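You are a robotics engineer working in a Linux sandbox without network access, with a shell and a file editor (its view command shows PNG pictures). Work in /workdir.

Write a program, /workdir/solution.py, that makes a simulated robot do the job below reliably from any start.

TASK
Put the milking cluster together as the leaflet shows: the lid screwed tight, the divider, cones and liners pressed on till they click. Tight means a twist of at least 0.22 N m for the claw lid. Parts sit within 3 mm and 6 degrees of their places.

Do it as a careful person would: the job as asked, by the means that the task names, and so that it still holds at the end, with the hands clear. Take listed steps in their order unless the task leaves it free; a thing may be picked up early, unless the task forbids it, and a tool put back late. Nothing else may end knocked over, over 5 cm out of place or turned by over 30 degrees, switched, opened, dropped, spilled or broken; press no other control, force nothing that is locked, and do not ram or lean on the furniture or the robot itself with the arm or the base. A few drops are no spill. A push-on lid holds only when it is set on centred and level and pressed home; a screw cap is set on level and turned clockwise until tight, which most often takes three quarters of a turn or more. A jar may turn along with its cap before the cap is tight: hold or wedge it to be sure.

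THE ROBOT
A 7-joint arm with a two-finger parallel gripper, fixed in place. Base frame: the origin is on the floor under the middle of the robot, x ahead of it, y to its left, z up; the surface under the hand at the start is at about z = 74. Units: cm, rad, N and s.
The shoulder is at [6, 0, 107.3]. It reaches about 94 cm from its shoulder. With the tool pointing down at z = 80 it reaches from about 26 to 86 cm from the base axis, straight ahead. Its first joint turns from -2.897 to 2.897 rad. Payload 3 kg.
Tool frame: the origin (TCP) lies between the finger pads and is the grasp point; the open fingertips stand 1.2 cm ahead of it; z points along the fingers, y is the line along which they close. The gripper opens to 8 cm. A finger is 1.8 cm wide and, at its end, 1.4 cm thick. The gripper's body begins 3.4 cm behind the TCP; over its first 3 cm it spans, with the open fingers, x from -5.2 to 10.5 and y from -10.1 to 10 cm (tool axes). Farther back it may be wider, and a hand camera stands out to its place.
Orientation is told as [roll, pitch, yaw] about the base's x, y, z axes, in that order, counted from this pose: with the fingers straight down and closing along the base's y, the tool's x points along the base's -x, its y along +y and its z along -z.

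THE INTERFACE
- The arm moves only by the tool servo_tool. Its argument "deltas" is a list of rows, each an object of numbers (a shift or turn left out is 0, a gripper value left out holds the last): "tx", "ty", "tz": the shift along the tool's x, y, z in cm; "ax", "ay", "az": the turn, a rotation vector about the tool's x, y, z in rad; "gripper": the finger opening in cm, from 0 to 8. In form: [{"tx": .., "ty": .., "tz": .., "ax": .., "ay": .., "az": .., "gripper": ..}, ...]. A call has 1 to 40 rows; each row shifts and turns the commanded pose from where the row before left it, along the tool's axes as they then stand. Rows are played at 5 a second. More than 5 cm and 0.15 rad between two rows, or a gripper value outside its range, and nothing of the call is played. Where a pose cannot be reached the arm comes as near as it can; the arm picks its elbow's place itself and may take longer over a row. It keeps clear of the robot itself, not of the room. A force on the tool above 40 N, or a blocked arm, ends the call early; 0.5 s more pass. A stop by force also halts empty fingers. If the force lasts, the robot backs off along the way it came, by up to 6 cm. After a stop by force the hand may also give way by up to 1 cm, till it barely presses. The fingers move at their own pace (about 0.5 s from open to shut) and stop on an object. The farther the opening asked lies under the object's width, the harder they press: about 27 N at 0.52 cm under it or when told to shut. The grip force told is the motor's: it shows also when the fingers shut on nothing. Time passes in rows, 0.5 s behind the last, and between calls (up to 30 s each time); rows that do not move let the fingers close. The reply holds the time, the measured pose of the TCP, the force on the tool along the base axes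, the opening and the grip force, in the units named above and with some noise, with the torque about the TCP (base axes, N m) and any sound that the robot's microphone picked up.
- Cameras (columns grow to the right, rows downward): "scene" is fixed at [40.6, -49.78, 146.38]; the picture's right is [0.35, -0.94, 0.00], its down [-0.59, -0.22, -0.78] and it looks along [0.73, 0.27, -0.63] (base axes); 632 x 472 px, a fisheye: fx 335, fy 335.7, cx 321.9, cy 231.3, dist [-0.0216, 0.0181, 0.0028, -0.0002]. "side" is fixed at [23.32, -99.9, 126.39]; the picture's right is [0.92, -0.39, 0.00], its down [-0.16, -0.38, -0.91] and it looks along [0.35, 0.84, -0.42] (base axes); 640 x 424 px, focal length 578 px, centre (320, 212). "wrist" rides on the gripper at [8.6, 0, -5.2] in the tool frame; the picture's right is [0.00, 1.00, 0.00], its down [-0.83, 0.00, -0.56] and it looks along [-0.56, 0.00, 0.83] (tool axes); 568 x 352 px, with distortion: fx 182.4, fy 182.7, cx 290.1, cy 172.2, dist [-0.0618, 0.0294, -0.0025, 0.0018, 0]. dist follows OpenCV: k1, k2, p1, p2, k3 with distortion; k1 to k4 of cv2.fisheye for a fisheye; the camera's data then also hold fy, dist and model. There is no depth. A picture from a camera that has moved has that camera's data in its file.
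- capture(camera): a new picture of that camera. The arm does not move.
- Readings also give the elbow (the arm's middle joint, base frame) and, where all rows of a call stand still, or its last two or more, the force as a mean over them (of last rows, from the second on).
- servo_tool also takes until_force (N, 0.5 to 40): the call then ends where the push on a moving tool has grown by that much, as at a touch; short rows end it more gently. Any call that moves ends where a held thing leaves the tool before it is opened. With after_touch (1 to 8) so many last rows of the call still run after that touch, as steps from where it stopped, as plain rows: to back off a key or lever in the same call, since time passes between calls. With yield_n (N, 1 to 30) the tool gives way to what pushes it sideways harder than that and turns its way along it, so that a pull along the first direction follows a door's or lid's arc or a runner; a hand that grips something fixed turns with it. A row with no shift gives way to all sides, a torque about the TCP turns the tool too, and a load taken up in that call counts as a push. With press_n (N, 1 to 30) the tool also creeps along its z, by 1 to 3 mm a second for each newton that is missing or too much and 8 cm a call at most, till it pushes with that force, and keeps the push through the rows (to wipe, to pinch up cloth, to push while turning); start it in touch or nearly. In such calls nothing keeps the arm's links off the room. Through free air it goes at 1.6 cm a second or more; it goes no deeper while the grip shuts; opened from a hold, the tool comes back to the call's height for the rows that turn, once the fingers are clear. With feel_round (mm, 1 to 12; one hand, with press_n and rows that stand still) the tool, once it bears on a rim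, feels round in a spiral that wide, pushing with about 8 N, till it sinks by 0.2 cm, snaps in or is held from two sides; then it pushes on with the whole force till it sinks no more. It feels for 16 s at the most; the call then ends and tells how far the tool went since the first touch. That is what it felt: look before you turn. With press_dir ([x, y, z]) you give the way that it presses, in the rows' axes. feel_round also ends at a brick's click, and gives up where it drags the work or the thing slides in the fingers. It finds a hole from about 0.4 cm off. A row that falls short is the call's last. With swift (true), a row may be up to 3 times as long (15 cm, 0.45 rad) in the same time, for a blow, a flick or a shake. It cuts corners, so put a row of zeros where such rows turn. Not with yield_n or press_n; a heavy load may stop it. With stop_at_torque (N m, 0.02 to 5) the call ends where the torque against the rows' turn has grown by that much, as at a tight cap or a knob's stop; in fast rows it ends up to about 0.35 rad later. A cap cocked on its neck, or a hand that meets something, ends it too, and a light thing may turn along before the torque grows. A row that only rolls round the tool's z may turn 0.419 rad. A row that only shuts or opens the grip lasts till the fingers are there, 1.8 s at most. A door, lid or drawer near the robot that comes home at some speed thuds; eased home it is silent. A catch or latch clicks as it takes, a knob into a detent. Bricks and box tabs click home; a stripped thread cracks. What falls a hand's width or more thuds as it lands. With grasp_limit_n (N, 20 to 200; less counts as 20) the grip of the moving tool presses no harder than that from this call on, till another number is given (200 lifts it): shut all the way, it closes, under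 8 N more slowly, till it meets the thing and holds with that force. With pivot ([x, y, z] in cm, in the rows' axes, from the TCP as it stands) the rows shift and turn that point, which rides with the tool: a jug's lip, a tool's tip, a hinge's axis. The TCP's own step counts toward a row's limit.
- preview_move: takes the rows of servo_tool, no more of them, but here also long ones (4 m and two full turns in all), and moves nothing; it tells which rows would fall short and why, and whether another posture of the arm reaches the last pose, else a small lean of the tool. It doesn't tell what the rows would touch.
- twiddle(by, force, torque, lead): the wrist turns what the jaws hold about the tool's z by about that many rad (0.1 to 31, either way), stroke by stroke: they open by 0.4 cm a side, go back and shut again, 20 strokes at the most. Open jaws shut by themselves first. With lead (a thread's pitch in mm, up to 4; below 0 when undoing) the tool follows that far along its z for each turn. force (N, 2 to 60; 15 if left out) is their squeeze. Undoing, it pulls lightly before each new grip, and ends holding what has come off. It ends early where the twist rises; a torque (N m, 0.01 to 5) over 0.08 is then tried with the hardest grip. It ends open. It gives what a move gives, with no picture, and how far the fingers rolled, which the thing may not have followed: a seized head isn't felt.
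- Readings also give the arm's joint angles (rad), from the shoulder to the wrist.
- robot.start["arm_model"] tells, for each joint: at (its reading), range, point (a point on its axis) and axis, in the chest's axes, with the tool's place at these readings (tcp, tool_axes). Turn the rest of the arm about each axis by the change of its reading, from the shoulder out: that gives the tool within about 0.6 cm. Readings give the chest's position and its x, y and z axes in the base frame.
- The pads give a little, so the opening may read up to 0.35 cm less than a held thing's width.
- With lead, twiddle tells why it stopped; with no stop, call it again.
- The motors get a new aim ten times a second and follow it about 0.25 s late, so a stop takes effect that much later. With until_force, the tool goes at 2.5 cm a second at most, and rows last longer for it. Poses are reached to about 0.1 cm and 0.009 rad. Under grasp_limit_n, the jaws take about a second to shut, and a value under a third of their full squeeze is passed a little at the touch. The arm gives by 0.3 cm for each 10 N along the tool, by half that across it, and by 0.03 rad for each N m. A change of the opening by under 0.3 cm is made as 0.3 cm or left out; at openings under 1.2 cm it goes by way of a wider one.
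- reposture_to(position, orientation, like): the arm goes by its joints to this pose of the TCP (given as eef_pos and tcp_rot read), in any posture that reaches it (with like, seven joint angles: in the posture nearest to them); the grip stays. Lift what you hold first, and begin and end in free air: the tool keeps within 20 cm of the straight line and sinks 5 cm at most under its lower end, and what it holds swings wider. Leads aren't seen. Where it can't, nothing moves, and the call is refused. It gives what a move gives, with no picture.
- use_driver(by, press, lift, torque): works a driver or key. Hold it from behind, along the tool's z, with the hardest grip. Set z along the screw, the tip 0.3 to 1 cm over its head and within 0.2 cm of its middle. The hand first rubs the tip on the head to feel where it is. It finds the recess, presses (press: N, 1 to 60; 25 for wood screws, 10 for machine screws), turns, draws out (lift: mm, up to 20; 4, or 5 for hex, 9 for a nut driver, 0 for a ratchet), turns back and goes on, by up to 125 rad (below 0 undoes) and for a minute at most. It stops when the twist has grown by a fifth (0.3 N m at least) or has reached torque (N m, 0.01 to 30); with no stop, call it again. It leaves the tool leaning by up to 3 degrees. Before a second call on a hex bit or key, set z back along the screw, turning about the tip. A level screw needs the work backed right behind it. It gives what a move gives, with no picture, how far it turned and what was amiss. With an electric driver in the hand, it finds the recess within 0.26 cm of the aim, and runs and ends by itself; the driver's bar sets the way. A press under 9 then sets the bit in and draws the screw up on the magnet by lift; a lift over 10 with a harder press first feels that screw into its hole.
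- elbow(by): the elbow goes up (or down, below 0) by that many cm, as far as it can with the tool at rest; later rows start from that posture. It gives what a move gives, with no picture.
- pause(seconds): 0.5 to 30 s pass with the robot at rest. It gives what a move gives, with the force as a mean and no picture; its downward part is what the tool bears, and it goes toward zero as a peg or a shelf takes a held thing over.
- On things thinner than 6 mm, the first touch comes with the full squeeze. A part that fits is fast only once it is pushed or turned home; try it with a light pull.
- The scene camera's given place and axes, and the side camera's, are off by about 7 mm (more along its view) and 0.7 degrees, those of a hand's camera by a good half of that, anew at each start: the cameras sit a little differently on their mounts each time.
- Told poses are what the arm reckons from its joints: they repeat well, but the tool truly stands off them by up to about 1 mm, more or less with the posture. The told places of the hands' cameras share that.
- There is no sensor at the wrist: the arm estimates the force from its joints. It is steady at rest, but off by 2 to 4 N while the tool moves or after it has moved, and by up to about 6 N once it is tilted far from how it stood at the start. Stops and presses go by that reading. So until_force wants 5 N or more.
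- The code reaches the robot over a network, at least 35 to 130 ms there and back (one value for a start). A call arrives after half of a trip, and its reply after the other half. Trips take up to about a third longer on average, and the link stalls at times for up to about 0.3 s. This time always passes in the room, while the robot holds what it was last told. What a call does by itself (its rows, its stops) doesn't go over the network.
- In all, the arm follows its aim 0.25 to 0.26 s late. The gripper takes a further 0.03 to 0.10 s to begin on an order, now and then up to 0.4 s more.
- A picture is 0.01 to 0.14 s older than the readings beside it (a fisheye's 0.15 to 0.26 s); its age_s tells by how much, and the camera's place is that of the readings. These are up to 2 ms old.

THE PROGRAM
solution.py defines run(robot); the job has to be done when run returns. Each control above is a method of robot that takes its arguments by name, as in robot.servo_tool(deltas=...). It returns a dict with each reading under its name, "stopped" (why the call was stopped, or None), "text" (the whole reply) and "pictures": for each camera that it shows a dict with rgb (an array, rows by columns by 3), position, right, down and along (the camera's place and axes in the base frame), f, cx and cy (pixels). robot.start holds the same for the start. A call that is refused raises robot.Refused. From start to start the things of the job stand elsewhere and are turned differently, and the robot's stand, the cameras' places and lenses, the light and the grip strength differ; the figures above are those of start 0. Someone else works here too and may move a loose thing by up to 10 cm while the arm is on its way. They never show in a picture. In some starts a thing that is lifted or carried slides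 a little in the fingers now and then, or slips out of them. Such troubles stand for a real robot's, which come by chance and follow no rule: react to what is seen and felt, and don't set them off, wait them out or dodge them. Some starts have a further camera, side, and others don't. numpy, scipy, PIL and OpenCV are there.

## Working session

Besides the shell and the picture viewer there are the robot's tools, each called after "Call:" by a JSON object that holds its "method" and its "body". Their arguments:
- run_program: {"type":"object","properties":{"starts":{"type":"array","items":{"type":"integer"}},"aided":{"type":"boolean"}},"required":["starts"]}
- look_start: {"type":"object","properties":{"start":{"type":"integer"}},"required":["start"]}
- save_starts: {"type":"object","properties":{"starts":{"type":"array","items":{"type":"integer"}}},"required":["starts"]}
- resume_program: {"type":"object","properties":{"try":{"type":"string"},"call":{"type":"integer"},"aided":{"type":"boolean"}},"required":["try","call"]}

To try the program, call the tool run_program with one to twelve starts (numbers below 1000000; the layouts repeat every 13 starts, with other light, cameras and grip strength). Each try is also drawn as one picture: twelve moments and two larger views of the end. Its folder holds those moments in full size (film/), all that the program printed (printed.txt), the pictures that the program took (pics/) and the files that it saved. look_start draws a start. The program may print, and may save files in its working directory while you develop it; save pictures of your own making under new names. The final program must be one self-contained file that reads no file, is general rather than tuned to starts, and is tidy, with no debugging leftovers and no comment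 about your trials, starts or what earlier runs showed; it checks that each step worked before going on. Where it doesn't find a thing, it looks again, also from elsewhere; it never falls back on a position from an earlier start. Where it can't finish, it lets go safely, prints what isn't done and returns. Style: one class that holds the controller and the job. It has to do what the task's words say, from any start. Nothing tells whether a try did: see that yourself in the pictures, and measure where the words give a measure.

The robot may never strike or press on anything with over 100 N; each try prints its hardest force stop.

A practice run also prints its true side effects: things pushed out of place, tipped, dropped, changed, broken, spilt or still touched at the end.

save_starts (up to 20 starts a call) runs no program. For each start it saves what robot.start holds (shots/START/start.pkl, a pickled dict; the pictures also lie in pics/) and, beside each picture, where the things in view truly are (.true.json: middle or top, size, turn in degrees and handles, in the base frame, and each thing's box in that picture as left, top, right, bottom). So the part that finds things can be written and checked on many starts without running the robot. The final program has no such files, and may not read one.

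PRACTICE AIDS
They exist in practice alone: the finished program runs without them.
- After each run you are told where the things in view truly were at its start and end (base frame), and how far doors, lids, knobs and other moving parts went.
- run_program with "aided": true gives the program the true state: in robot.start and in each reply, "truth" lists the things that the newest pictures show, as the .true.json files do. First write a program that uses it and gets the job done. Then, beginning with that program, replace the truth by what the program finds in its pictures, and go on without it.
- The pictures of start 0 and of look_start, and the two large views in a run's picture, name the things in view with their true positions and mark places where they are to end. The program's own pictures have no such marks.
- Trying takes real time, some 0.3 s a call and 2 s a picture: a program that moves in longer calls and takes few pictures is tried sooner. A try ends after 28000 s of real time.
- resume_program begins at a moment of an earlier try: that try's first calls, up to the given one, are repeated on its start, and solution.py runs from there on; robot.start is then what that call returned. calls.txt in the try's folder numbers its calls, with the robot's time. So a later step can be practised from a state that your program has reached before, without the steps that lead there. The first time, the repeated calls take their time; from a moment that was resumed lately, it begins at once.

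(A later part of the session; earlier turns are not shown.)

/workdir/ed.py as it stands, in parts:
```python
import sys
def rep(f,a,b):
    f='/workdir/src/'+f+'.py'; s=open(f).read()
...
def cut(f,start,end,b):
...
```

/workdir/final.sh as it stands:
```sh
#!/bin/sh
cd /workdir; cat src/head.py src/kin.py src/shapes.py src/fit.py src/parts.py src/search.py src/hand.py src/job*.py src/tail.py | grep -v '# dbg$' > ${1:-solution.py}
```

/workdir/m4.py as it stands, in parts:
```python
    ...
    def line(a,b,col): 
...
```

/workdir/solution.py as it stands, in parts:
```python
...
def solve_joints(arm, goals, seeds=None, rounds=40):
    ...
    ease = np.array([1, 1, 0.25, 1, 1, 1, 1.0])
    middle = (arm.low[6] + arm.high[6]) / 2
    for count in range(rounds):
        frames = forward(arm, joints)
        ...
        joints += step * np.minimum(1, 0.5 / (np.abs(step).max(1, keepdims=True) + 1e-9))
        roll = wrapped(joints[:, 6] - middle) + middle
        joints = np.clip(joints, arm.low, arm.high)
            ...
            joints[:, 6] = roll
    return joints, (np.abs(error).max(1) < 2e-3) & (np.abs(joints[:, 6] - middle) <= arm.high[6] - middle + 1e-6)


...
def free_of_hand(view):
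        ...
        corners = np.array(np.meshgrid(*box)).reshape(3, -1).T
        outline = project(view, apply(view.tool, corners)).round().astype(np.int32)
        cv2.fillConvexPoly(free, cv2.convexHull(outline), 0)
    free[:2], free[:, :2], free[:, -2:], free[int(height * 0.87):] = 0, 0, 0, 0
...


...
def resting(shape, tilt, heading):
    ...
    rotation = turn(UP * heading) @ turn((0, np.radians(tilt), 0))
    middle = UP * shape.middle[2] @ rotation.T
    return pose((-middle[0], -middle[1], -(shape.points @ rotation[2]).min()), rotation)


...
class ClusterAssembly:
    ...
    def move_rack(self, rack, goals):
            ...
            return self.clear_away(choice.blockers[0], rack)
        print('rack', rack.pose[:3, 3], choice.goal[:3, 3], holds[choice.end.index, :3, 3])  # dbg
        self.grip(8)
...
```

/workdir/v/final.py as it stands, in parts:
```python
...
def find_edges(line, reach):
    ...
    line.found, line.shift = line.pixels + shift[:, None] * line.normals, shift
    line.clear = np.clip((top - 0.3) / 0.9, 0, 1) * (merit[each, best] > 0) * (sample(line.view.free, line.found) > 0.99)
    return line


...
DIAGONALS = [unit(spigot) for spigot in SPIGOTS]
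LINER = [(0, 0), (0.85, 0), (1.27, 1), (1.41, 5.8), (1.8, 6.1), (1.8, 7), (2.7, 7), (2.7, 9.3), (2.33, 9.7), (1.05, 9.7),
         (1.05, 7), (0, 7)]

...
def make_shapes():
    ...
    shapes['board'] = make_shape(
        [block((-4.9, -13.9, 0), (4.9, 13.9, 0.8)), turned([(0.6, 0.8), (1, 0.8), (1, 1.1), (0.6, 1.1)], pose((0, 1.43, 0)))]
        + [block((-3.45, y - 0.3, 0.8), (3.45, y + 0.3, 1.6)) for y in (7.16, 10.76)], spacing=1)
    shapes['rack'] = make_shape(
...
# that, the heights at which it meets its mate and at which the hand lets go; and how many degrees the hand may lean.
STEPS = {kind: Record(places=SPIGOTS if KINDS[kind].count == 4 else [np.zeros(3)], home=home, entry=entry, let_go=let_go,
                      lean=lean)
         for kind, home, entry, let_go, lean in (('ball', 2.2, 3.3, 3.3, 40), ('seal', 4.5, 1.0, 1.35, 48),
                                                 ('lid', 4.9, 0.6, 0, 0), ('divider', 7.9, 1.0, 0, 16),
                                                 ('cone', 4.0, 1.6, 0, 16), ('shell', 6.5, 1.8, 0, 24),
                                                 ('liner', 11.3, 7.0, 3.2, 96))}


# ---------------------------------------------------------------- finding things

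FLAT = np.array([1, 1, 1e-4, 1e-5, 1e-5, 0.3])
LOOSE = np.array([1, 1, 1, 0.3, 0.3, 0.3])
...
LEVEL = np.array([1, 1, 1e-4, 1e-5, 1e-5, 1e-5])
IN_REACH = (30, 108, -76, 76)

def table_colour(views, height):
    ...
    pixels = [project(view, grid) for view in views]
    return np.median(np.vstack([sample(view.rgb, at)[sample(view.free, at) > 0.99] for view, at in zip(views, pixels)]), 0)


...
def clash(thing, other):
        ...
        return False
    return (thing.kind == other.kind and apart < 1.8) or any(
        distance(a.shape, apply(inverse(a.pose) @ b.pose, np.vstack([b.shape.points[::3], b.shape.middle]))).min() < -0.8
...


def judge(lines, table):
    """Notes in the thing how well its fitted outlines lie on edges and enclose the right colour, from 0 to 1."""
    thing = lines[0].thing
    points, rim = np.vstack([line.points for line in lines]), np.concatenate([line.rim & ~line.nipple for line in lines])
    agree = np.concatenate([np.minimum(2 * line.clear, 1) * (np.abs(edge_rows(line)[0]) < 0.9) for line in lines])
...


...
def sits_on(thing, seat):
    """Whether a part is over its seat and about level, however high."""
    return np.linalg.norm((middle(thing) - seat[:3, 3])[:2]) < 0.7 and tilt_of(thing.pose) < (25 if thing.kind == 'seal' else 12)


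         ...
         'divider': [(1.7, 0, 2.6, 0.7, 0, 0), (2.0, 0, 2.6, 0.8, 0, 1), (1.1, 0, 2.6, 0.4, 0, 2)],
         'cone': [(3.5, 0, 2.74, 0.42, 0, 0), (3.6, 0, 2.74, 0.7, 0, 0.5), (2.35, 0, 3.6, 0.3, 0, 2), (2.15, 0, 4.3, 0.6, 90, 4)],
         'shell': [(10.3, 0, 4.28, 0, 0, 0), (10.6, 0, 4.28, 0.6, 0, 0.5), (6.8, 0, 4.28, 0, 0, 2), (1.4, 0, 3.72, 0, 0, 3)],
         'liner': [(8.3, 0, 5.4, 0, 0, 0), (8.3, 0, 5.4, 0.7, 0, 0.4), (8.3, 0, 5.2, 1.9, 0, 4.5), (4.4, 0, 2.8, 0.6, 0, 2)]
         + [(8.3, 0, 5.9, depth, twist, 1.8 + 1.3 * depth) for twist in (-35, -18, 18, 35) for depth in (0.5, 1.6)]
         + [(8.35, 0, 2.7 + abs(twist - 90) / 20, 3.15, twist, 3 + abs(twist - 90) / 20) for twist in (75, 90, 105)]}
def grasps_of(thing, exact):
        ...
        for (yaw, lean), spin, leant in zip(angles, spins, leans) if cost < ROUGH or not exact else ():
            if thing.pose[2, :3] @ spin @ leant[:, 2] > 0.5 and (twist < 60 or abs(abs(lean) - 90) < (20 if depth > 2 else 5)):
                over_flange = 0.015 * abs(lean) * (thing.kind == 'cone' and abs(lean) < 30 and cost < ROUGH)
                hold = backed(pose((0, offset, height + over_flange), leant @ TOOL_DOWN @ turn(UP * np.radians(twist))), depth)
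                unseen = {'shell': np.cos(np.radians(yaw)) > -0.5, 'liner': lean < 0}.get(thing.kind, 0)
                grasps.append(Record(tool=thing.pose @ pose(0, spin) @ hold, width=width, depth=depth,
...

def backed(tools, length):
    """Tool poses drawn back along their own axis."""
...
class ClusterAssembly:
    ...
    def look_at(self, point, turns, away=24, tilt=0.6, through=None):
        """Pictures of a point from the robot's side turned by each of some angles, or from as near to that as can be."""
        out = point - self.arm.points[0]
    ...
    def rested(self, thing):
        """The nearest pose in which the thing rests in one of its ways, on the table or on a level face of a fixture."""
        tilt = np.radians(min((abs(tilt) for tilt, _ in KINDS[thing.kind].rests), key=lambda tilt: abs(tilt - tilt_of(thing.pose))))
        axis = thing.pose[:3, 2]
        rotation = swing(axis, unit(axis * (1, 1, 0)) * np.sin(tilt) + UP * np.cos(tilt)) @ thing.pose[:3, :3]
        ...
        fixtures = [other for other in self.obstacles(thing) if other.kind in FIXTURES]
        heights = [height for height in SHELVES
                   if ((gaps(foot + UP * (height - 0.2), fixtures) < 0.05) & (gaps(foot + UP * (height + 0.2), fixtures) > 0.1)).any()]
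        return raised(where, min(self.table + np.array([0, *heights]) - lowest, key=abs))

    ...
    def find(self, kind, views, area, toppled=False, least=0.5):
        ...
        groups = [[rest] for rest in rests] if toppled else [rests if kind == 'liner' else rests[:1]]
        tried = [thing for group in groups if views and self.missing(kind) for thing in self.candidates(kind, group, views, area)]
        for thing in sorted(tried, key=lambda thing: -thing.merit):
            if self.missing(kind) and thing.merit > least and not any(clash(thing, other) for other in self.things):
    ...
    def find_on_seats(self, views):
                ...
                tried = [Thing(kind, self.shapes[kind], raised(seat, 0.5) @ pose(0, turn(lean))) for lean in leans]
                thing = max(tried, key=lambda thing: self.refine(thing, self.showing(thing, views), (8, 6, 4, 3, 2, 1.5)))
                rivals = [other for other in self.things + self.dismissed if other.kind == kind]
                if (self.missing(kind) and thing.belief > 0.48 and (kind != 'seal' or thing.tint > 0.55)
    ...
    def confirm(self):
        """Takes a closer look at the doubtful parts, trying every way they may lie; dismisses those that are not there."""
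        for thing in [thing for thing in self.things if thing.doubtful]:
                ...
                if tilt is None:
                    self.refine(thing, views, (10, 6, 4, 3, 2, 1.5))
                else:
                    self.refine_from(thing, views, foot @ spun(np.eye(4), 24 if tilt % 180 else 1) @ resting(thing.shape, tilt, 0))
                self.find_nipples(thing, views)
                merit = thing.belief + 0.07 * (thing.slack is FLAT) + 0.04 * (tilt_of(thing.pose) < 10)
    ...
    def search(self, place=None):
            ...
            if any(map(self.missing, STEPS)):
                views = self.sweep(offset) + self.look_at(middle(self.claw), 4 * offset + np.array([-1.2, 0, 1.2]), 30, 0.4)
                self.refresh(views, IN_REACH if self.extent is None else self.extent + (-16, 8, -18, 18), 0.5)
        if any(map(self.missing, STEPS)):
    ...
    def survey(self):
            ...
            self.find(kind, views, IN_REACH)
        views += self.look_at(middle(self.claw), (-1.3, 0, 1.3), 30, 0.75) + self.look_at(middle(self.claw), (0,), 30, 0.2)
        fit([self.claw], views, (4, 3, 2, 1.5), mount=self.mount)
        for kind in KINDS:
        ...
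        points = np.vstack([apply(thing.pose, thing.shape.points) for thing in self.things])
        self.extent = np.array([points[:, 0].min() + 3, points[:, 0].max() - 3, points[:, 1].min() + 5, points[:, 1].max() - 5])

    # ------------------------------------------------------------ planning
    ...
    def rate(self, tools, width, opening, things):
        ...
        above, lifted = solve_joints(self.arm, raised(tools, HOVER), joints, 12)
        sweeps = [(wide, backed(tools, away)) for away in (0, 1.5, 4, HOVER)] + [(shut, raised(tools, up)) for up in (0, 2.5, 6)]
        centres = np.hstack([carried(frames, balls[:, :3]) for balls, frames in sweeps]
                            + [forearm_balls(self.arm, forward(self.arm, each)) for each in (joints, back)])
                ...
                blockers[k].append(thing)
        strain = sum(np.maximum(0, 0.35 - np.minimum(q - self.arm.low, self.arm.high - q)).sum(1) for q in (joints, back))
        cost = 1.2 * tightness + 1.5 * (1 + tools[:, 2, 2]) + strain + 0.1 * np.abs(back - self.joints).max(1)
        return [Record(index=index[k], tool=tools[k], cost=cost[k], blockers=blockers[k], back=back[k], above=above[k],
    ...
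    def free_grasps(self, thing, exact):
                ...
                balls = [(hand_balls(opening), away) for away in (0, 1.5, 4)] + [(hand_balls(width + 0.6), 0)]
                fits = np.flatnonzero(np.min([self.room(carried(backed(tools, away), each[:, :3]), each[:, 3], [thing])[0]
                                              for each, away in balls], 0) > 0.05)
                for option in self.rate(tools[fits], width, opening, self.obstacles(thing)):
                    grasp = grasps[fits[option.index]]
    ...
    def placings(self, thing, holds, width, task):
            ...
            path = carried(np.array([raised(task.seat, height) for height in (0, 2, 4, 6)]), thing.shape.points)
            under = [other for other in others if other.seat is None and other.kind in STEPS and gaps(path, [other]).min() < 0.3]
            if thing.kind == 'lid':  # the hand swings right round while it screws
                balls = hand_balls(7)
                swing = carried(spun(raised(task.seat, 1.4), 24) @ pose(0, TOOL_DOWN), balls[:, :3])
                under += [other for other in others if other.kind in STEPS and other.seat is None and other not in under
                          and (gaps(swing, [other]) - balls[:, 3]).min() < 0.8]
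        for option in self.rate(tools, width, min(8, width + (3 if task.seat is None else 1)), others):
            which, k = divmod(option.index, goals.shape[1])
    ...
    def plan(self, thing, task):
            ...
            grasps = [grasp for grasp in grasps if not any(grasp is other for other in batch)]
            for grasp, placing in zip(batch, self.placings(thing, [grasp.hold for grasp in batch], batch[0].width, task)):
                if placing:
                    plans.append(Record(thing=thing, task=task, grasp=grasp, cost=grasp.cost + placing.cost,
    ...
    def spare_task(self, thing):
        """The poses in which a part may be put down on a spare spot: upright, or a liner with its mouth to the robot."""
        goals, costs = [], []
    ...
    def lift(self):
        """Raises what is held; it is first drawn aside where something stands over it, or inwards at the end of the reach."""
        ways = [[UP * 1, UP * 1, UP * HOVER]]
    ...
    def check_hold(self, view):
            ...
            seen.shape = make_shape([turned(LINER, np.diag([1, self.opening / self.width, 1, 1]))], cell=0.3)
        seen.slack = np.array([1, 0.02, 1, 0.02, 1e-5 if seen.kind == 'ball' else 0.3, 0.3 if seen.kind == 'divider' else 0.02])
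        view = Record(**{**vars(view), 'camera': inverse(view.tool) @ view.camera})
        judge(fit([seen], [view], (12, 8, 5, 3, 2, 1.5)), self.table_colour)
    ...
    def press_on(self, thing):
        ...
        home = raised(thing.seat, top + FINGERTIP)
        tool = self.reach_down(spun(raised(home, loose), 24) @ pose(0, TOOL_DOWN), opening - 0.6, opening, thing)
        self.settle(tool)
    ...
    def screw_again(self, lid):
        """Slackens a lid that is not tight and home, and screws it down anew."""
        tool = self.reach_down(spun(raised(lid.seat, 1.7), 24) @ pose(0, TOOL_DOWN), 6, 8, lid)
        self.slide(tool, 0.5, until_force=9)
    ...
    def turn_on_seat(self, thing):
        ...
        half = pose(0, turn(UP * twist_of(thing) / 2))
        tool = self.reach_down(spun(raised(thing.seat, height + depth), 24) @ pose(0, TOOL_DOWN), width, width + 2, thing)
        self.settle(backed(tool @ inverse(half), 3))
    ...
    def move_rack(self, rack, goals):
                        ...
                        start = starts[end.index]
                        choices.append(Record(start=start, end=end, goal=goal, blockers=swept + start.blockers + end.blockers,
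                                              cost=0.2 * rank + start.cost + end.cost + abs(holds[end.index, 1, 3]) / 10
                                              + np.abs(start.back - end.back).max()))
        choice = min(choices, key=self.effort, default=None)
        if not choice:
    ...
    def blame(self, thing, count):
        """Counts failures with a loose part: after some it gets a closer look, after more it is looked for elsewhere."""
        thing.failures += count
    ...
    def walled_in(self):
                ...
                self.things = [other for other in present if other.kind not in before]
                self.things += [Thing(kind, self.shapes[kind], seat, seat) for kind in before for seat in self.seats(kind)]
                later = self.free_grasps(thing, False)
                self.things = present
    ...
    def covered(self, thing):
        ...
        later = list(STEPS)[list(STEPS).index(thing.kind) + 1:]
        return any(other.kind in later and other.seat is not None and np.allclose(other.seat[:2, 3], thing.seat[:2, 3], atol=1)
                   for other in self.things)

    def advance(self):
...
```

```bash
cd /workdir; cat > p14.py <<'E'
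from ed import *
rep('fit',"""    line.clear = np.clip((top - 0.3) / 0.9, 0, 1) * (merit[each, best] > 0) * (sample(line.view.free, line.found) > 0.99)
""","""    usable = (merit[each, best] > 0) & (sample(line.view.free, line.found) > 0.99)
    line.clear = np.clip((top - 0.3) / 0.9, 0, 1) * usable
""")
rep('parts',"(2.33, 9.7), (1.05, 9.7),\n         (1.05, 7)","(2.33, 9.7),\n         (1.05, 9.7), (1.05, 7)")
rep('parts',"(4.9, 13.9, 0.8)), turned(","(4.9, 13.9, 0.8)),\n         turned(")
cut('parts',"STEPS = {",None,'''STEPS = {kind: Record(places=SPIGOTS if KINDS[kind].count == 4 else [np.zeros(3)],
                      home=home, entry=entry, let_go=let_go, lean=lean)
         for kind, home, entry, let_go, lean in (
             ('ball', 2.2, 3.3, 3.3, 40),
             ('seal', 4.5, 1.0, 1.35, 48),
             ('lid', 4.9, 0.6, 0, 0),
             ('divider', 7.9, 1.0, 0, 16),
             ('cone', 4.0, 1.6, 0, 16),
             ('shell', 6.5, 1.8, 0, 24),
             ('liner', 11.3, 7.0, 3.2, 96))}
''')
rep('search',"""    return np.median(np.vstack([sample(view.rgb, at)[sample(view.free, at) > 0.99] for view, at in zip(views, pixels)]), 0)
""","""    colours = [sample(view.rgb, at)[sample(view.free, at) > 0.99] for view, at in zip(views, pixels)]
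    return np.median(np.vstack(colours), 0)
""")
cut('search',"    return (thing.kind == other.kind and apart < 1.8)","\n\ndef judge",'''    depths = (distance(a.shape, apply(inverse(a.pose) @ b.pose, np.vstack([b.shape.points[::3], b.shape.middle]))).min()
              for a, b in ((thing, other), (other, thing)))
    return (thing.kind == other.kind and apart < 1.8) or min(depths) < -0.8
''')
rep('search',"    points, rim = np.vstack([line.points for line in lines]), np.concatenate(","    points = np.vstack([line.points for line in lines])\n    rim = np.concatenate(")
rep('search',"""    return np.linalg.norm((middle(thing) - seat[:3, 3])[:2]) < 0.7 and tilt_of""","""    aside = np.linalg.norm((middle(thing) - seat[:3, 3])[:2])
    return aside < 0.7 and tilt_of""")
rep('hand',"(3.6, 0, 2.74, 0.7, 0, 0.5), (2.35","(3.6, 0, 2.74, 0.7, 0, 0.5),\n                  (2.35")
rep('hand',"(10.6, 0, 4.28, 0.6, 0, 0.5), (6.8","(10.6, 0, 4.28, 0.6, 0, 0.5),\n                   (6.8")
rep('hand',"(8.3, 0, 5.4, 0.7, 0, 0.4), (8.3","(8.3, 0, 5.4, 0.7, 0, 0.4),\n                   (8.3")
rep('hand',"""            if thing.pose[2, :3] @ spin @ leant[:, 2] > 0.5 and (twist < 60 or abs(abs(lean) - 90) < (20 if depth > 2 else 5)):
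""","""            square = twist < 60 or abs(abs(lean) - 90) < (20 if depth > 2 else 5)
            if square and thing.pose[2, :3] @ spin @ leant[:, 2] > 0.5:
""")
rep('hand',"""                hold = backed(pose((0, offset, height + over_flange), leant @ TOOL_DOWN @ turn(UP * np.radians(twist))), depth)
""","""                rotation = leant @ TOOL_DOWN @ turn(UP * np.radians(twist))
                hold = backed(pose((0, offset, height + over_flange), rotation), depth)
""")
rep('job2',"Pictures of a point from the robot's side turned by each of some angles, or from as near to that as can be.","Pictures of a point from the robot's side turned by each of some angles, or as near to that as can be.")
rep('job2',"The nearest pose in which the thing rests in one of its ways, on the table or on a level face of a fixture.","The nearest pose in which the thing rests in one of its ways, on the table or on a fixture.")
rep('job2',"""        tilt = np.radians(min((abs(tilt) for tilt, _ in KINDS[thing.kind].rests), key=lambda tilt: abs(tilt - tilt_of(thing.pose))))
""","""        tilts = np.abs([tilt for tilt, _ in KINDS[thing.kind].rests])
        tilt = np.radians(tilts[np.abs(tilts - tilt_of(thing.pose)).argmin()])
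""")
rep('job2',"""        heights = [height for height in SHELVES
                   if ((gaps(foot + UP * (height - 0.2), fixtures) < 0.05) & (gaps(foot + UP * (height + 0.2), fixtures) > 0.1)).any()]
""","""        heights = [height for height in SHELVES if ((gaps(foot + UP * (height - 0.2), fixtures) < 0.05)
                                                    & (gaps(foot + UP * (height + 0.2), fixtures) > 0.1)).any()]
""")
rep('job2',"if views and self.missing(kind) for thing in","if views and self.missing(kind)\n                 for thing in")
rep('job2',"""                thing = max(tried, key=lambda thing: self.refine(thing, self.showing(thing, views), (8, 6, 4, 3, 2, 1.5)))
""","""                thing = max(tried, key=lambda thing: self.refine(thing, self.showing(thing, views), WIDE))
""")
rep('job2',"Takes a closer look at the doubtful parts, trying every way they may lie; dismisses those that are not there.","Looks closer at the doubtful parts, trying every way they may lie; dismisses those that are not there.")
rep('job2',"""                    self.refine_from(thing, views, foot @ spun(np.eye(4), 24 if tilt % 180 else 1) @ resting(thing.shape, tilt, 0))
""","""                    self.refine_from(thing, views, spun(foot, 24 if tilt % 180 else 1) @ resting(thing.shape, tilt, 0))
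""")
rep('job2',"""                views = self.sweep(offset) + self.look_at(""","""                views = self.sweep(offset)
                views += self.look_at(""")
rep('job2',"30, 0.75) + self.look_at(","30, 0.75)\n        views += self.look_at(")
rep('job2',"""        self.extent = np.array([points[:, 0].min() + 3, points[:, 0].max() - 3, points[:, 1].min() + 5, points[:, 1].max() - 5])
""","""        self.extent = np.c_[points.min(0), points.max(0)][:2].ravel() + (3, -3, 5, -5)
""")
rep('job3',"(0, 1.5, 4, HOVER)] + [(shut","(0, 1.5, 4, HOVER)]\n        sweeps += [(shut")
rep('job3',".sum(1) for q in (joints, back))",".sum(1)\n                     for q in (joints, back))")
rep('job3',"""                fits = np.flatnonzero(np.min([self.room(carried(backed(tools, away), each[:, :3]), each[:, 3], [thing])[0]
                                              for each, away in balls], 0) > 0.05)
""","""                room = [self.room(carried(backed(tools, away), each[:, :3]), each[:, 3], [thing])[0]
                        for each, away in balls]
                fits = np.flatnonzero(np.min(room, 0) > 0.05)
""")
rep('job3',"""            under = [other for other in others if other.seat is None and other.kind in STEPS and gaps(path, [other]).min() < 0.3]
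""","""            loose = [other for other in others if other.seat is None and other.kind in STEPS]
            under = [other for other in loose if gaps(path, [other]).min() < 0.3]
""")
rep('job3',"""                swing = carried(spun(raised(task.seat, 1.4), 24) @ pose(0, TOOL_DOWN), balls[:, :3])
                under += [other for other in others if other.kind in STEPS and other.seat is None and other not in under
                          and (gaps(swing, [other]) - balls[:, 3]).min() < 0.8]
""","""                circle = carried(straight_down(raised(task.seat, 1.4)), balls[:, :3])
                under += [other for other in loose
                          if other not in under and (gaps(circle, [other]) - balls[:, 3]).min() < 0.8]
""")
rep('job3',"""            for grasp, placing in zip(batch, self.placings(thing, [grasp.hold for grasp in batch], batch[0].width, task)):
""","""            placings = self.placings(thing, [grasp.hold for grasp in batch], batch[0].width, task)
            for grasp, placing in zip(batch, placings):
""")
rep('job3',"The poses in which a part may be put down on a spare spot: upright, or a liner with its mouth to the robot.","The poses in which a part may be put on a spare spot: upright, or a liner with its mouth to the robot.")
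rep('job4',"Raises what is held; it is first drawn aside where something stands over it, or inwards at the end of the reach.","Raises what is held, drawing it aside where something stands over it, or inwards at the end of the reach.")
rep('job4',"""        seen.slack = np.array([1, 0.02, 1, 0.02, 1e-5 if seen.kind == 'ball' else 0.3, 0.3 if seen.kind == 'divider' else 0.02])
""","""        swivel, roll = 1e-5 if seen.kind == 'ball' else 0.3, 0.3 if seen.kind == 'divider' else 0.02
        seen.slack = np.array([1, 0.02, 1, 0.02, swivel, roll])
""")
rep('job5',"spun(raised(thing.seat, height + depth), 24) @ pose(0, TOOL_DOWN)","straight_down(raised(thing.seat, height + depth))")
rep('job5',"spun(raised(home, loose), 24) @ pose(0, TOOL_DOWN)","straight_down(raised(home, loose))")
rep('job5',"spun(raised(lid.seat, 1.7), 24) @ pose(0, TOOL_DOWN)","straight_down(raised(lid.seat, 1.7))")
rep('hand',"def backed(",'''def straight_down(frame):
    """Tool poses that point down a frame's axis, in all turns about it."""
    return spun(frame, 24) @ pose(0, TOOL_DOWN)


def backed(''')
cut('job5',"                        choices.append(Record(start=start","        choice = min(",'''                        cost = 0.2 * rank + abs(holds[end.index, 1, 3]) / 10 + np.abs(start.back - end.back).max()
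                        choices.append(Record(start=start, end=end, goal=goal, cost=cost + start.cost + end.cost,
                                              blockers=swept + start.blockers + end.blockers))
''')
rep('job5',"Counts failures with a loose part: after some it gets a closer look, after more it is looked for elsewhere.","Counts failures with a loose part: after some it gets a closer look, after more it is sought elsewhere.")
rep('job5',"self.shapes[kind], seat, seat) for kind in before for","self.shapes[kind], seat, seat)\n                                for kind in before for")
rep('job5',"""        return any(other.kind in later and other.seat is not None and np.allclose(other.seat[:2, 3], thing.seat[:2, 3], atol=1)
                   for other in self.things)
""","""        return any(np.allclose(other.seat[:2, 3], thing.seat[:2, 3], atol=1)
                   for other in self.things if other.kind in later and other.seat is not None)
""")
import re,glob
for f in glob.glob('src/job*.py'):
    s=open(f).read()
    s=s.replace('(8, 6, 4, 3, 2, 1.5)','WIDE').replace('(10, 6, 4, 3, 2, 1.5)','WIDER')
    open(f,'w').write(s)
rep('search',"FLAT = np","# How far a fit may shift and turn a thing, and over how many pixels it looks for edges, round by round.\nFLAT = np")
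rep('search',"IN_REACH =","WIDE = (8, 6, 4, 3, 2, 1.5)\nWIDER = (10, 6, 4, 3, 2, 1.5)\nIN_REACH =")
E
python p14.py; ./final.sh v/final.py; awk 'length>120{print NR": "$0}' v/final.py; cat > lint.py <<'E'
import ast,sys,builtins,re
s=open(sys.argv[1]).read(); t=ast.parse(s)
import symtable
top=symtable.symtable(s,'f','exec'); G={x.get_name() for x in top.get_symbols() if x.is_assigned() or x.is_imported() or x.is_namespace()}
def walk(tb):
    for x in tb.get_symbols():
        if x.is_global() and x.is_referenced() and x.get_name() not in G and not hasattr(builtins,x.get_name()): print('undefined',x.get_name(),tb.get_name())
    for c in tb.get_children(): walk(c)
walk(top)
for n in sorted(G):
    if len(re.findall(r'\b'+n+r'\b',s))<2: print('unused global',n)
for f in ast.walk(t):
    if isinstance(f,ast.FunctionDef):
        if len(re.findall(r'\b'+f.name+r'\b',s))<2: print('unused def',f.name)
        st={n.id for n in ast.walk(f) if isinstance(n,ast.Name) and isinstance(n.ctx,ast.Store)}|{a.arg for a in f.args.args}
        ld={n.id for n in ast.walk(f) if isinstance(n,ast.Name) and isinstance(n.ctx,ast.Load)}
        if st-ld-{'_','self'}: print('unused local',f.name,st-ld-{'_','self'})
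        if st&G: print('shadow',f.name,st&G)
at={n.attr for n in ast.walk(t) if isinstance(n,ast.Attribute) and isinstance(n.ctx,ast.Load)}
kw={k.arg for n in ast.walk(t) if isinstance(n,ast.Call) and getattr(n.func,'id','')=='Record' for k in n.keywords}|{n.attr for n in ast.walk(t) if isinstance(n,ast.Attribute) and isinstance(n.ctx,ast.Store)}
print('unread fields',kw-at)
E
python lint.py v/final.py
```

```text
shadow solve_joints {'count', 'middle'}
shadow piece_edges {'count'}
shadow project {'depth', 'x', 'y'}
shadow free_of_hand {'side', 'outline', 'y'}
shadow sample {'count'}
shadow claw_pieces {'spigot'}
shadow make_shapes {'y', 'kind'}
shadow colour_share {'colour'}
shadow plane_evidence {'count', 'colour'}
shadow resting {'middle'}
shadow proposals {'count', 'colour', 'kind', 'rests'}
shadow judge {'depth'}
shadow leaning {'lean'}
shadow hand_balls {'side', 'x', 'y'}
shadow grasps_of {'lean', 'cost', 'twist', 'depth'}
shadow spun {'count'}
shadow __init__ {'kind'}
shadow slide {'count'}
shadow route {'home'}
shadow sweep {'lean'}
shadow missing {'kind'}
shadow candidates {'kind', 'rests'}
shadow find {'kind', 'rests'}
shadow find_on_seats {'lean', 'kind'}
shadow refresh {'count', 'x', 'y', 'kind'}
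shadow survey {'kind'}
shadow rate {'cost'}
shadow seats {'kind'}
shadow free_seats {'kind'}
shadow seat_task {'kind'}
shadow spare_spots {'count'}
shadow spare_task {'cost'}
shadow righting_task {'lean', 'cost'}
shadow inspect {'kind'}
shadow press_on {'home'}
shadow turn_on_seat {'depth'}
shadow move_rack {'lean', 'cost', 'y'}
shadow blame {'count'}
shadow install {'kind'}
shadow walled_in {'kind'}
shadow advance {'kind'}
shadow undone {'kind'}
unread fields {None, 'end'}
```

```bash
cd /workdir; cat > p15.py <<'E'
from ed import *
rep('kin',"    middle = (arm.low[6] + arm.high[6]) / 2\n","    centre = (arm.low[6] + arm.high[6]) / 2\n")
rep('kin',"wrapped(joints[:, 6] - middle) + middle","wrapped(joints[:, 6] - centre) + centre")
rep('kin',"(np.abs(joints[:, 6] - middle) <= arm.high[6] - middle + 1e-6)","(np.abs(joints[:, 6] - centre) <= arm.high[6] - centre + 1e-6)")
rep('fit',"""        outline = project(view, apply(view.tool, corners)).round().astype(np.int32)
        cv2.fillConvexPoly(free, cv2.convexHull(outline), 0)""","""        pixels = project(view, apply(view.tool, corners)).round().astype(np.int32)
        cv2.fillConvexPoly(free, cv2.convexHull(pixels), 0)""")
rep('search',"""    middle = UP * shape.middle[2] @ rotation.T
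    return pose((-middle[0], -middle[1], ""","""    centre = UP * shape.middle[2] @ rotation.T
    return pose((-centre[0], -centre[1], """)
rep('job5',"start=start, end=end, goal=goal","start=start, goal=goal")
rep('job5',", holds[choice.end.index, :3, 3])  # dbg",")  # dbg")
E
python p15.py; ./build.sh src/dev.py; python lint.py solution.py | grep -v shadow; python t7.py 030_start49 2>&1 | tail -5 | cut -c1-200
```

```text
unused global goto
unused global time
unused global undump
unused def goto
unused def undump
unused def __getattr__
unread fields {None, 'last_truth'}
03049 p29 DISMISSED seal [79.09 25.76 76.91] t100 y86 e0.27 c0.33 m0.37 | true-est [ 0.21 1.54 -1.91] tilt 0 yaw -82 [(0, 0.11), (0, 0.11), (100, 0.37)]
03049 p83 DISMISSED cone [59.28 13.25 76.15] t0 y-6 e0.22 c0.06 m0.23 | true-est [1.32 0.15 4.05] tilt 0 yaw -43 [(42, 0.0), (0, 0.23), (75, 0.12), (105, 0.14), (180, 0.16)]
03049 p85  cone [79.95 33.78 75.69] t75 y-159 e0.51 c0.60 m0.63 | true-est [-0.25 -0.58 0.81] tilt 75 yaw -62 [(75, 0.41), (0, 0.59), (75, 0.63), (105, 0.57), (180, 0.47)]
4 cases
```

Call:
{"method": "run_program", "body": {"starts": [57,52,55,56,58,59,61,63], "aided": true}}

```text
start 57: the program ran to its end; ended at 1649 s after 1268 calls; force stops 0; side effects: none; picture: runs/032_start57/film.png
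truly, at the start (base frame, cm): valve ball middle [78.3, 3.6, 75.0], turned -169.0 degrees; claw seal middle [76.8, 31.2, 75.8], turned -85.0 degrees; teat cup shell middle [67.1, -27.2, 79.9], turned 171.0 degrees; teat cup shell middle [43.4, -25.5, 79.9], turned -160.0 degrees; teat cup shell middle [52.3, -11.3, 79.9], turned -124.0 degrees; teat cup shell middle [57.2, -53.3, 79.9], turned -75.0 degrees; claw lid middle [79.9, 11.9, 76.8], turned -116.0 degrees; air divider middle [67.3, 42.1, 75.1], turned 166.0 degrees; amber sight cone middle [53.7, 21.3, 76.1], turned -120.0 degrees; teat cup liner middle [79.3, -11.2, 76.2], turned -42.0 degrees; amber sight cone middle [42.3, -5.7, 76.1], turned 25.0 degrees; teat cup liner middle [83.9, -45.7, 76.1], turned -64.0 degrees; amber sight cone middle [62.7, 10.4, 76.1], turned 32.0 degrees; teat cup liner middle [66.3, -41.9, 76.1], turned -125.0 degrees; amber sight cone middle [67.5, 26.8, 76.1], turned -108.0 degrees; teat cup liner middle [53.2, -42.8, 76.1], turned -126.0 degrees
truly, at the end (base frame, cm): valve ball middle [67.0, -8.0, 77.2], turned -159.0 degrees; claw seal middle [67.0, -8.0, 78.7], turned -104.0 degrees; teat cup shell middle [72.9, -14.4, 86.4], turned -90.0 degrees; teat cup shell middle [60.1, -1.6, 86.4], turned -90.0 degrees; teat cup shell middle [72.9, -1.6, 86.4], turned -89.0 degrees; teat cup shell middle [60.0, -14.4, 86.4], turned -88.0 degrees; claw lid middle [67.0, -8.0, 80.9], turned 19.0 degrees; air divider middle [67.0, -8.0, 83.0], turned 90.0 degrees; amber sight cone middle [60.6, -1.6, 80.2], turned -119.0 degrees; teat cup liner middle [73.4, -14.4, 90.2], turned -143.0 degrees; amber sight cone middle [73.4, -14.4, 80.2], turned -66.0 degrees; teat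 cup liner middle [60.6, -14.4, 90.2], turned -44.0 degrees; amber sight cone middle [73.4, -1.6, 80.2], turned 6.0 degrees; teat cup liner middle [60.7, -1.6, 90.2], turned -89.0 degrees; amber sight cone middle [60.6, -14.4, 80.2], turned -134.0 degrees; teat cup liner middle [73.5, -1.6, 90.2], turned -109.0 degrees

start 52: the program ran to its end; ended at 3188 s after 2273 calls; force stops 0; side effects: none; picture: runs/032_start52/film.png
truly, at the start (base frame, cm): valve ball middle [47.2, 1.0, 75.0], turned -31.0 degrees; claw seal middle [77.7, 34.6, 75.8], turned -91.0 degrees; teat cup shell middle [64.7, -39.8, 79.9], turned 9.0 degrees; teat cup shell middle [64.4, -27.6, 79.9], turned 6.0 degrees; teat cup shell middle [60.6, -56.7, 79.9], turned 172.0 degrees; teat cup shell middle [88.1, -41.3, 79.9], turned 78.0 degrees; claw lid middle [59.2, 8.3, 76.0], turned 28.0 degrees; air divider middle [65.9, -20.2, 75.1], turned 21.0 degrees; amber sight cone middle [59.8, 20.1, 76.1], turned -70.0 degrees; teat cup liner middle [88.4, -33.3, 76.2], turned 29.0 degrees; amber sight cone middle [78.3, 7.8, 76.1], turned -77.0 degrees; teat cup liner middle [60.4, -5.6, 79.3], turned 79.0 degrees; amber sight cone middle [87.5, 24.0, 76.1], turned -6.0 degrees; teat cup liner middle [51.8, -23.9, 76.1], turned 109.0 degrees; amber sight cone middle [63.7, 33.6, 76.1], turned -38.0 degrees; teat cup liner middle [51.4, -40.3, 76.1], turned -81.0 degrees
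truly, at the end (base frame, cm): valve ball middle [67.0, -8.0, 77.2], turned -76.0 degrees; claw seal middle [67.0, -8.0, 78.7], turned -167.0 degrees; teat cup shell middle [72.8, -14.5, 86.4], turned -89.0 degrees; teat cup shell middle [72.8, -1.5, 86.4], turned -91.0 degrees; teat cup shell middle [60.0, -1.6, 86.4], turned -91.0 degrees; teat cup shell middle [60.0, -14.4, 86.4], turned -89.0 degrees; claw lid middle [67.0, -8.0, 80.9], turned -173.0 degrees; air divider middle [67.0, -8.0, 83.0], turned -2.0 degrees; amber sight cone middle [73.4, -14.4, 80.2], turned -90.0 degrees; teat cup liner middle [96.7, -31.6, 76.2], turned -127.0 degrees; amber sight cone middle [73.4, -1.6, 80.2], turned -113.0 degrees; teat cup liner middle [60.6, -1.6, 90.2], turned 75.0 degrees; amber sight cone middle [60.6, -1.6, 80.2], turned -46.0 degrees; teat cup liner middle [73.4, -1.5, 90.2], turned -120.0 degrees; amber sight cone middle [60.6, -14.4, 80.2], turned -73.0 degrees; teat cup liner middle [73.4, -14.5, 90.2], turned -77.0 degrees

start 55: the program ran to its end; ended at 1820 s after 1374 calls; force stops 0; side effects: none; picture: runs/032_start55/film.png
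truly, at the start (base frame, cm): valve ball middle [53.3, 46.2, 75.0], turned -71.0 degrees; claw seal middle [77.7, 39.3, 75.8], turned -92.0 degrees; teat cup shell middle [75.4, -49.7, 79.9], turned 105.0 degrees; teat cup shell middle [54.3, -11.0, 79.9], turned 165.0 degrees; teat cup shell middle [54.3, -26.1, 79.9], turned 85.0 degrees; teat cup shell middle [62.6, -44.2, 79.9], turned -3.0 degrees; claw lid middle [79.1, 20.1, 76.8], turned 15.0 degrees; air divider middle [81.4, 4.1, 75.1], turned 51.0 degrees; amber sight cone middle [60.5, 25.0, 76.1], turned -52.0 degrees; teat cup liner middle [64.7, 23.7, 76.1], turned 153.0 degrees; amber sight cone middle [54.9, 53.4, 76.1], turned 117.0 degrees; teat cup liner middle [79.4, -8.8, 76.1], turned -153.0 degrees; amber sight cone middle [80.4, 11.3, 76.1], turned 79.0 degrees; teat cup liner middle [70.2, -24.6, 76.3], turned -19.0 degrees; amber sight cone middle [67.3, 34.5, 76.1], turned -91.0 degrees; teat cup liner middle [66.8, -34.9, 76.1], turned -169.0 degrees
truly, at the end (base frame, cm): valve ball middle [67.1, 2.0, 77.2], turned 113.0 degrees; claw seal middle [67.0, 2.0, 78.7], turned -78.0 degrees; teat cup shell middle [60.1, -4.4, 86.4], turned -91.0 degrees; teat cup shell middle [72.8, 8.3, 86.4], turned -89.0 degrees; teat cup shell middle [72.8, -4.4, 86.4], turned -91.0 degrees; teat cup shell middle [60.1, 8.3, 86.4], turned -92.0 degrees; claw lid middle [67.0, 2.0, 80.9], turned 141.0 degrees; air divider middle [67.0, 2.0, 83.0], turned 90.0 degrees; amber sight cone middle [73.4, -4.4, 80.2], turned -107.0 degrees; teat cup liner middle [73.4, 8.3, 90.2], turned -137.0 degrees; amber sight cone middle [60.6, -4.4, 80.2], turned 39.0 degrees; teat cup liner middle [60.6,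 8.3, 90.2], turned -86.0 degrees; amber sight cone middle [73.4, 8.4, 80.2], turned 58.0 degrees; teat cup liner middle [73.4, -4.4, 90.2], turned -106.0 degrees; amber sight cone middle [60.6, 8.4, 80.2], turned -88.0 degrees; teat cup liner middle [60.6, -4.4, 90.2], turned -78.0 degrees

start 56: the program ran to its end; ended at 1778 s after 1302 calls; force stops 0; side effects: none; picture: runs/032_start56/film.png
truly, at the start (base frame, cm): valve ball middle [49.0, 22.6, 75.0], turned 124.0 degrees; claw seal middle [78.7, 40.1, 75.8], turned -90.0 degrees; teat cup shell middle [50.6, 4.7, 79.9], turned 50.0 degrees; teat cup shell middle [62.5, -20.6, 79.9], turned 103.0 degrees; teat cup shell middle [57.7, -29.4, 79.9], turned 125.0 degrees; teat cup shell middle [66.9, -39.8, 79.9], turned 75.0 degrees; claw lid middle [74.4, 24.3, 76.8], turned 6.0 degrees; air divider middle [65.4, 26.0, 75.1], turned -43.0 degrees; amber sight cone middle [62.2, 46.9, 76.1], turned -161.0 degrees; teat cup liner middle [78.2, 4.1, 76.1], turned -49.0 degrees; amber sight cone middle [64.8, 34.3, 76.1], turned -106.0 degrees; teat cup liner middle [70.0, -20.1, 76.1], turned 134.0 degrees; amber sight cone middle [57.7, 21.9, 76.1], turned -111.0 degrees; teat cup liner middle [67.3, -13.1, 76.1], turned 148.0 degrees; amber sight cone middle [63.6, 53.4, 76.1], turned -9.0 degrees; teat cup liner middle [85.1, -36.2, 76.3], turned 151.0 degrees
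truly, at the end (base frame, cm): valve ball middle [66.9, 7.1, 77.2], turned -101.0 degrees; claw seal middle [67.0, 7.0, 78.7], turned -78.0 degrees; teat cup shell middle [72.8, 13.5, 86.4], turned -91.0 degrees; teat cup shell middle [72.8, 0.6, 86.4], turned -87.0 degrees; teat cup shell middle [60.1, 13.4, 86.4], turned -92.0 degrees; teat cup shell middle [60.0, 0.6, 86.4], turned -88.0 degrees; claw lid middle [67.0, 7.0, 80.9], turned 145.0 degrees; air divider middle [67.0, 7.0, 83.0], turned -90.0 degrees; amber sight cone middle [60.6, 13.4, 80.2], turned 134.0 degrees; teat cup liner middle [73.4, 0.7, 90.2], turned -88.0 degrees; amber sight cone middle [73.4, 0.6, 80.2], turned -147.0 degrees; teat cup liner middle [73.4, 13.5, 90.2], turned -46.0 degrees; amber sight cone middle [73.4, 13.4, 80.2], turned -148.0 degrees; teat cup liner middle [60.6, 13.4, 90.2], turned -136.0 degrees; amber sight cone middle [60.6, 0.6, 80.2], turned -44.0 degrees; teat cup liner middle [60.6, 0.6, 90.2], turned -60.0 degrees

start 58: the program ran to its end; ended at 2389 s after 1888 calls; force stops 12, the hardest at 55 N; side effects: none; picture: runs/032_start58/film.png
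truly, at the start (base frame, cm): valve ball middle [81.2, 34.8, 75.8], turned 118.0 degrees; claw seal middle [78.0, 45.0, 75.8], turned -90.0 degrees; teat cup shell middle [60.4, -3.8, 79.9], turned -111.0 degrees; teat cup shell middle [65.1, -38.4, 79.9], turned -50.0 degrees; teat cup shell middle [45.0, 0.4, 79.9], turned -37.0 degrees; teat cup shell middle [52.6, -37.3, 79.9], turned -94.0 degrees; claw lid middle [63.5, 50.9, 76.0], turned 142.0 degrees; air divider middle [74.2, 28.9, 75.9], turned 65.0 degrees; amber sight cone middle [77.6, 16.5, 76.1], turned -155.0 degrees; teat cup liner middle [61.8, 9.3, 79.3], turned -6.0 degrees; amber sight cone middle [56.9, 19.1, 76.1], turned 173.0 degrees; teat cup liner middle [77.0, -1.4, 76.1], turned -53.0 degrees; amber sight cone middle [65.1, 21.3, 76.1], turned 37.0 degrees; teat cup liner middle [72.1, -24.7, 76.3], turned -32.0 degrees; amber sight cone middle [55.9, 27.4, 76.1], turned -162.0 degrees; teat cup liner middle [86.0, -36.5, 76.1], turned 74.0 degrees
truly, at the end (base frame, cm): valve ball middle [67.0, 7.0, 77.2], turned 123.0 degrees; claw seal middle [67.1, 7.0, 78.7], turned -74.0 degrees; teat cup shell middle [72.8, 0.6, 86.4], turned -89.0 degrees; teat cup shell middle [60.0, 13.4, 86.4], turned -91.0 degrees; teat cup shell middle [72.8, 13.4, 86.4], turned -89.0 degrees; teat cup shell middle [60.1, 0.5, 86.2], turned -86.0 degrees; claw lid middle [67.0, 7.0, 80.9], turned -93.0 degrees; air divider middle [67.0, 7.0, 83.0], turned 94.0 degrees; amber sight cone middle [73.4, 13.4, 80.2], turned -150.0 degrees; teat cup liner middle [73.4, 13.4, 90.2], turned -50.0 degrees; amber sight cone middle [73.4, 0.6, 80.2], turned 108.0 degrees; teat cup liner middle [60.6, 13.4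, 90.2], turned -83.0 degrees; amber sight cone middle [60.6, 0.6, 80.1], turned -86.0 degrees; teat cup liner middle [73.4, 0.6, 90.2], turned 165.0 degrees; amber sight cone middle [60.6, 13.4, 80.2], turned 167.0 degrees; teat cup liner middle [60.7, 0.5, 90.0], turned -121.0 degrees

start 59: the program ran to its end; ended at 2183 s after 1674 calls; force stops 0; side effects: none; picture: runs/032_start59/film.png
truly, at the start (base frame, cm): valve ball middle [72.3, 51.1, 75.0], turned 48.0 degrees; claw seal middle [78.0, 40.0, 75.8], turned -90.0 degrees; teat cup shell middle [56.3, 0.1, 79.9], turned -15.0 degrees; teat cup shell middle [79.1, -6.6, 79.9], turned 115.0 degrees; teat cup shell middle [65.8, -8.9, 79.9], turned 160.0 degrees; teat cup shell middle [55.6, -47.3, 79.9], turned -86.0 degrees; claw lid middle [45.7, 9.5, 76.0], turned -91.0 degrees; air divider middle [80.1, 0.9, 75.1], turned 167.0 degrees; amber sight cone middle [79.8, 12.2, 76.1], turned 169.0 degrees; teat cup liner middle [85.2, -38.1, 76.1], turned 106.0 degrees; amber sight cone middle [55.1, 11.8, 76.1], turned -10.0 degrees; teat cup liner middle [56.6, -21.7, 76.1], turned -170.0 degrees; amber sight cone middle [56.7, 37.4, 76.1], turned 114.0 degrees; teat cup liner middle [54.2, -37.2, 76.1], turned -25.0 degrees; amber sight cone middle [61.3, 48.9, 76.1], turned 90.0 degrees; teat cup liner middle [69.7, -19.3, 76.4], turned -158.0 degrees
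truly, at the end (base frame, cm): valve ball middle [66.9, 1.9, 77.2], turned 32.0 degrees; claw seal middle [67.0, 2.0, 78.7], turned -46.0 degrees; teat cup shell middle [72.9, -4.4, 86.4], turned -88.0 degrees; teat cup shell middle [72.9, 8.4, 86.4], turned -89.0 degrees; teat cup shell middle [60.1, 8.4, 86.4], turned -91.0 degrees; teat cup shell middle [60.0, -4.4, 86.4], turned -90.0 degrees; claw lid middle [67.0, 2.0, 80.9], turned 83.0 degrees; air divider middle [67.0, 2.0, 83.0], turned 179.0 degrees; amber sight cone middle [73.4, -4.4, 80.2], turned -61.0 degrees; teat cup liner middle [60.6, -4.4, 90.2], turned -75.0 degrees; amber sight cone middle [73.4, 8.4, 80.2], turned -16.0 degrees; teat cup liner middle [73.4, 8.4, 90.2], turned -139.0 degrees; amber sight cone middle [60.6, 8.4, 80.2], turned 59.0 degrees; teat cup liner middle [73.5, -4.4, 90.2], turned -136.0 degrees; amber sight cone middle [60.6, -4.4, 80.2], turned 79.0 degrees; teat cup liner middle [60.6, 8.4, 90.2], turned 29.0 degrees

start 61: the program ran to its end; ended at 2559 s after 1981 calls; force stops 15, the hardest at 59 N; side effects: none; picture: runs/032_start61/film.png
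truly, at the start (base frame, cm): valve ball middle [76.4, 29.1, 75.8], turned 89.0 degrees; claw seal middle [78.0, 45.0, 75.8], turned -90.0 degrees; teat cup shell middle [55.0, -8.0, 79.9], turned 104.0 degrees; teat cup shell middle [49.5, 2.7, 79.9], turned -112.0 degrees; teat cup shell middle [83.3, -36.1, 79.9], turned -91.0 degrees; teat cup shell middle [73.2, -46.3, 79.9], turned -109.0 degrees; claw lid middle [48.5, 50.9, 76.0], turned 2.0 degrees; air divider middle [87.7, 34.4, 75.1], turned -28.0 degrees; amber sight cone middle [59.3, 54.9, 76.1], turned -118.0 degrees; teat cup liner middle [80.0, 5.5, 76.1], turned -24.0 degrees; amber sight cone middle [80.8, 17.3, 76.1], turned 69.0 degrees; teat cup liner middle [65.3, 16.5, 76.4], turned 151.0 degrees; amber sight cone middle [57.1, 45.5, 76.1], turned -65.0 degrees; teat cup liner middle [59.0, -28.5, 76.1], turned 134.0 degrees; amber sight cone middle [67.5, 46.5, 76.1], turned -35.0 degrees; teat cup liner middle [51.7, -23.3, 76.1], turned 157.0 degrees
truly, at the end (base frame, cm): valve ball middle [67.0, 7.0, 77.2], turned 43.0 degrees; claw seal middle [67.0, 7.0, 78.7], turned 20.0 degrees; teat cup shell middle [72.9, 0.6, 86.4], turned -89.0 degrees; teat cup shell middle [72.8, 13.3, 86.4], turned -87.0 degrees; teat cup shell middle [60.2, 13.5, 86.3], turned -93.0 degrees; teat cup shell middle [60.0, 0.6, 86.4], turned -89.0 degrees; claw lid middle [67.0, 7.0, 80.9], turned 138.0 degrees; air divider middle [67.0, 7.0, 83.0], turned -88.0 degrees; amber sight cone middle [60.6, 0.6, 80.2], turned -107.0 degrees; teat cup liner middle [60.8, 13.4, 90.0], turned -157.0 degrees; amber sight cone middle [73.4, 13.4, 80.2], turned 90.0 degrees; teat cup liner middle [73.4, 13.3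, 90.2], turned -180.0 degrees; amber sight cone middle [73.4, 0.6, 80.2], turned -90.0 degrees; teat cup liner middle [60.6, 0.6, 90.2], turned -162.0 degrees; amber sight cone middle [60.6, 13.4, 80.1], turned 6.0 degrees; teat cup liner middle [73.5, 0.6, 90.2], turned -102.0 degrees

start 63: the program ran to its end; ended at 1765 s after 1302 calls; force stops 1, the hardest at 52 N; side effects: none; picture: runs/032_start63/film.png
truly, at the start (base frame, cm): valve ball middle [83.9, 38.2, 75.0], turned -167.0 degrees; claw seal middle [73.7, 30.0, 75.8], turned -90.0 degrees; teat cup shell middle [56.8, -14.1, 79.9], turned 116.0 degrees; teat cup shell middle [57.6, -37.0, 79.9], turned -53.0 degrees; teat cup shell middle [71.5, -62.9, 79.9], turned 177.0 degrees; teat cup shell middle [63.1, -49.9, 79.9], turned -170.0 degrees; claw lid middle [66.7, 12.3, 76.5], turned 51.0 degrees; air divider middle [57.8, 35.0, 75.1], turned -79.0 degrees; amber sight cone middle [81.4, 1.9, 76.1], turned -152.0 degrees; teat cup liner middle [75.2, -7.1, 76.6], turned 37.0 degrees; amber sight cone middle [70.5, 39.3, 76.1], turned -124.0 degrees; teat cup liner middle [53.0, -48.5, 76.1], turned 98.0 degrees; amber sight cone middle [58.9, 14.2, 76.1], turned -178.0 degrees; teat cup liner middle [76.1, -16.7, 76.3], turned -18.0 degrees; amber sight cone middle [56.9, -3.1, 76.1], turned 75.0 degrees; teat cup liner middle [70.3, -34.1, 76.3], turned 103.0 degrees
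truly, at the end (base frame, cm): valve ball middle [67.0, -8.0, 77.2], turned 118.0 degrees; claw seal middle [67.0, -8.0, 78.7], turned -105.0 degrees; teat cup shell middle [72.9, -1.6, 86.4], turned -91.0 degrees; teat cup shell middle [72.8, -14.4, 86.4], turned -89.0 degrees; teat cup shell middle [60.0, -14.4, 86.4], turned -88.0 degrees; teat cup shell middle [60.1, -1.6, 86.4], turned -91.0 degrees; claw lid middle [67.0, -8.0, 80.9], turned -169.0 degrees; air divider middle [67.0, -8.0, 83.0], turned -90.0 degrees; amber sight cone middle [73.4, -14.4, 80.2], turned -148.0 degrees; teat cup liner middle [60.7, -1.6, 90.2], turned -125.0 degrees; amber sight cone middle [60.6, -14.4, 80.2], turned 156.0 degrees; teat cup liner middle [60.6, -14.4, 90.2], turned -126.0 degrees; amber sight cone middle [60.6, -1.6, 80.2], turned -179.0 degrees; teat cup liner middle [73.4, -1.6, 90.2], turned -162.0 degrees; amber sight cone middle [73.4, -1.6, 80.2], turned 44.0 degrees; teat cup liner middle [73.4, -14.4, 90.2], turned 166.0 degrees
```

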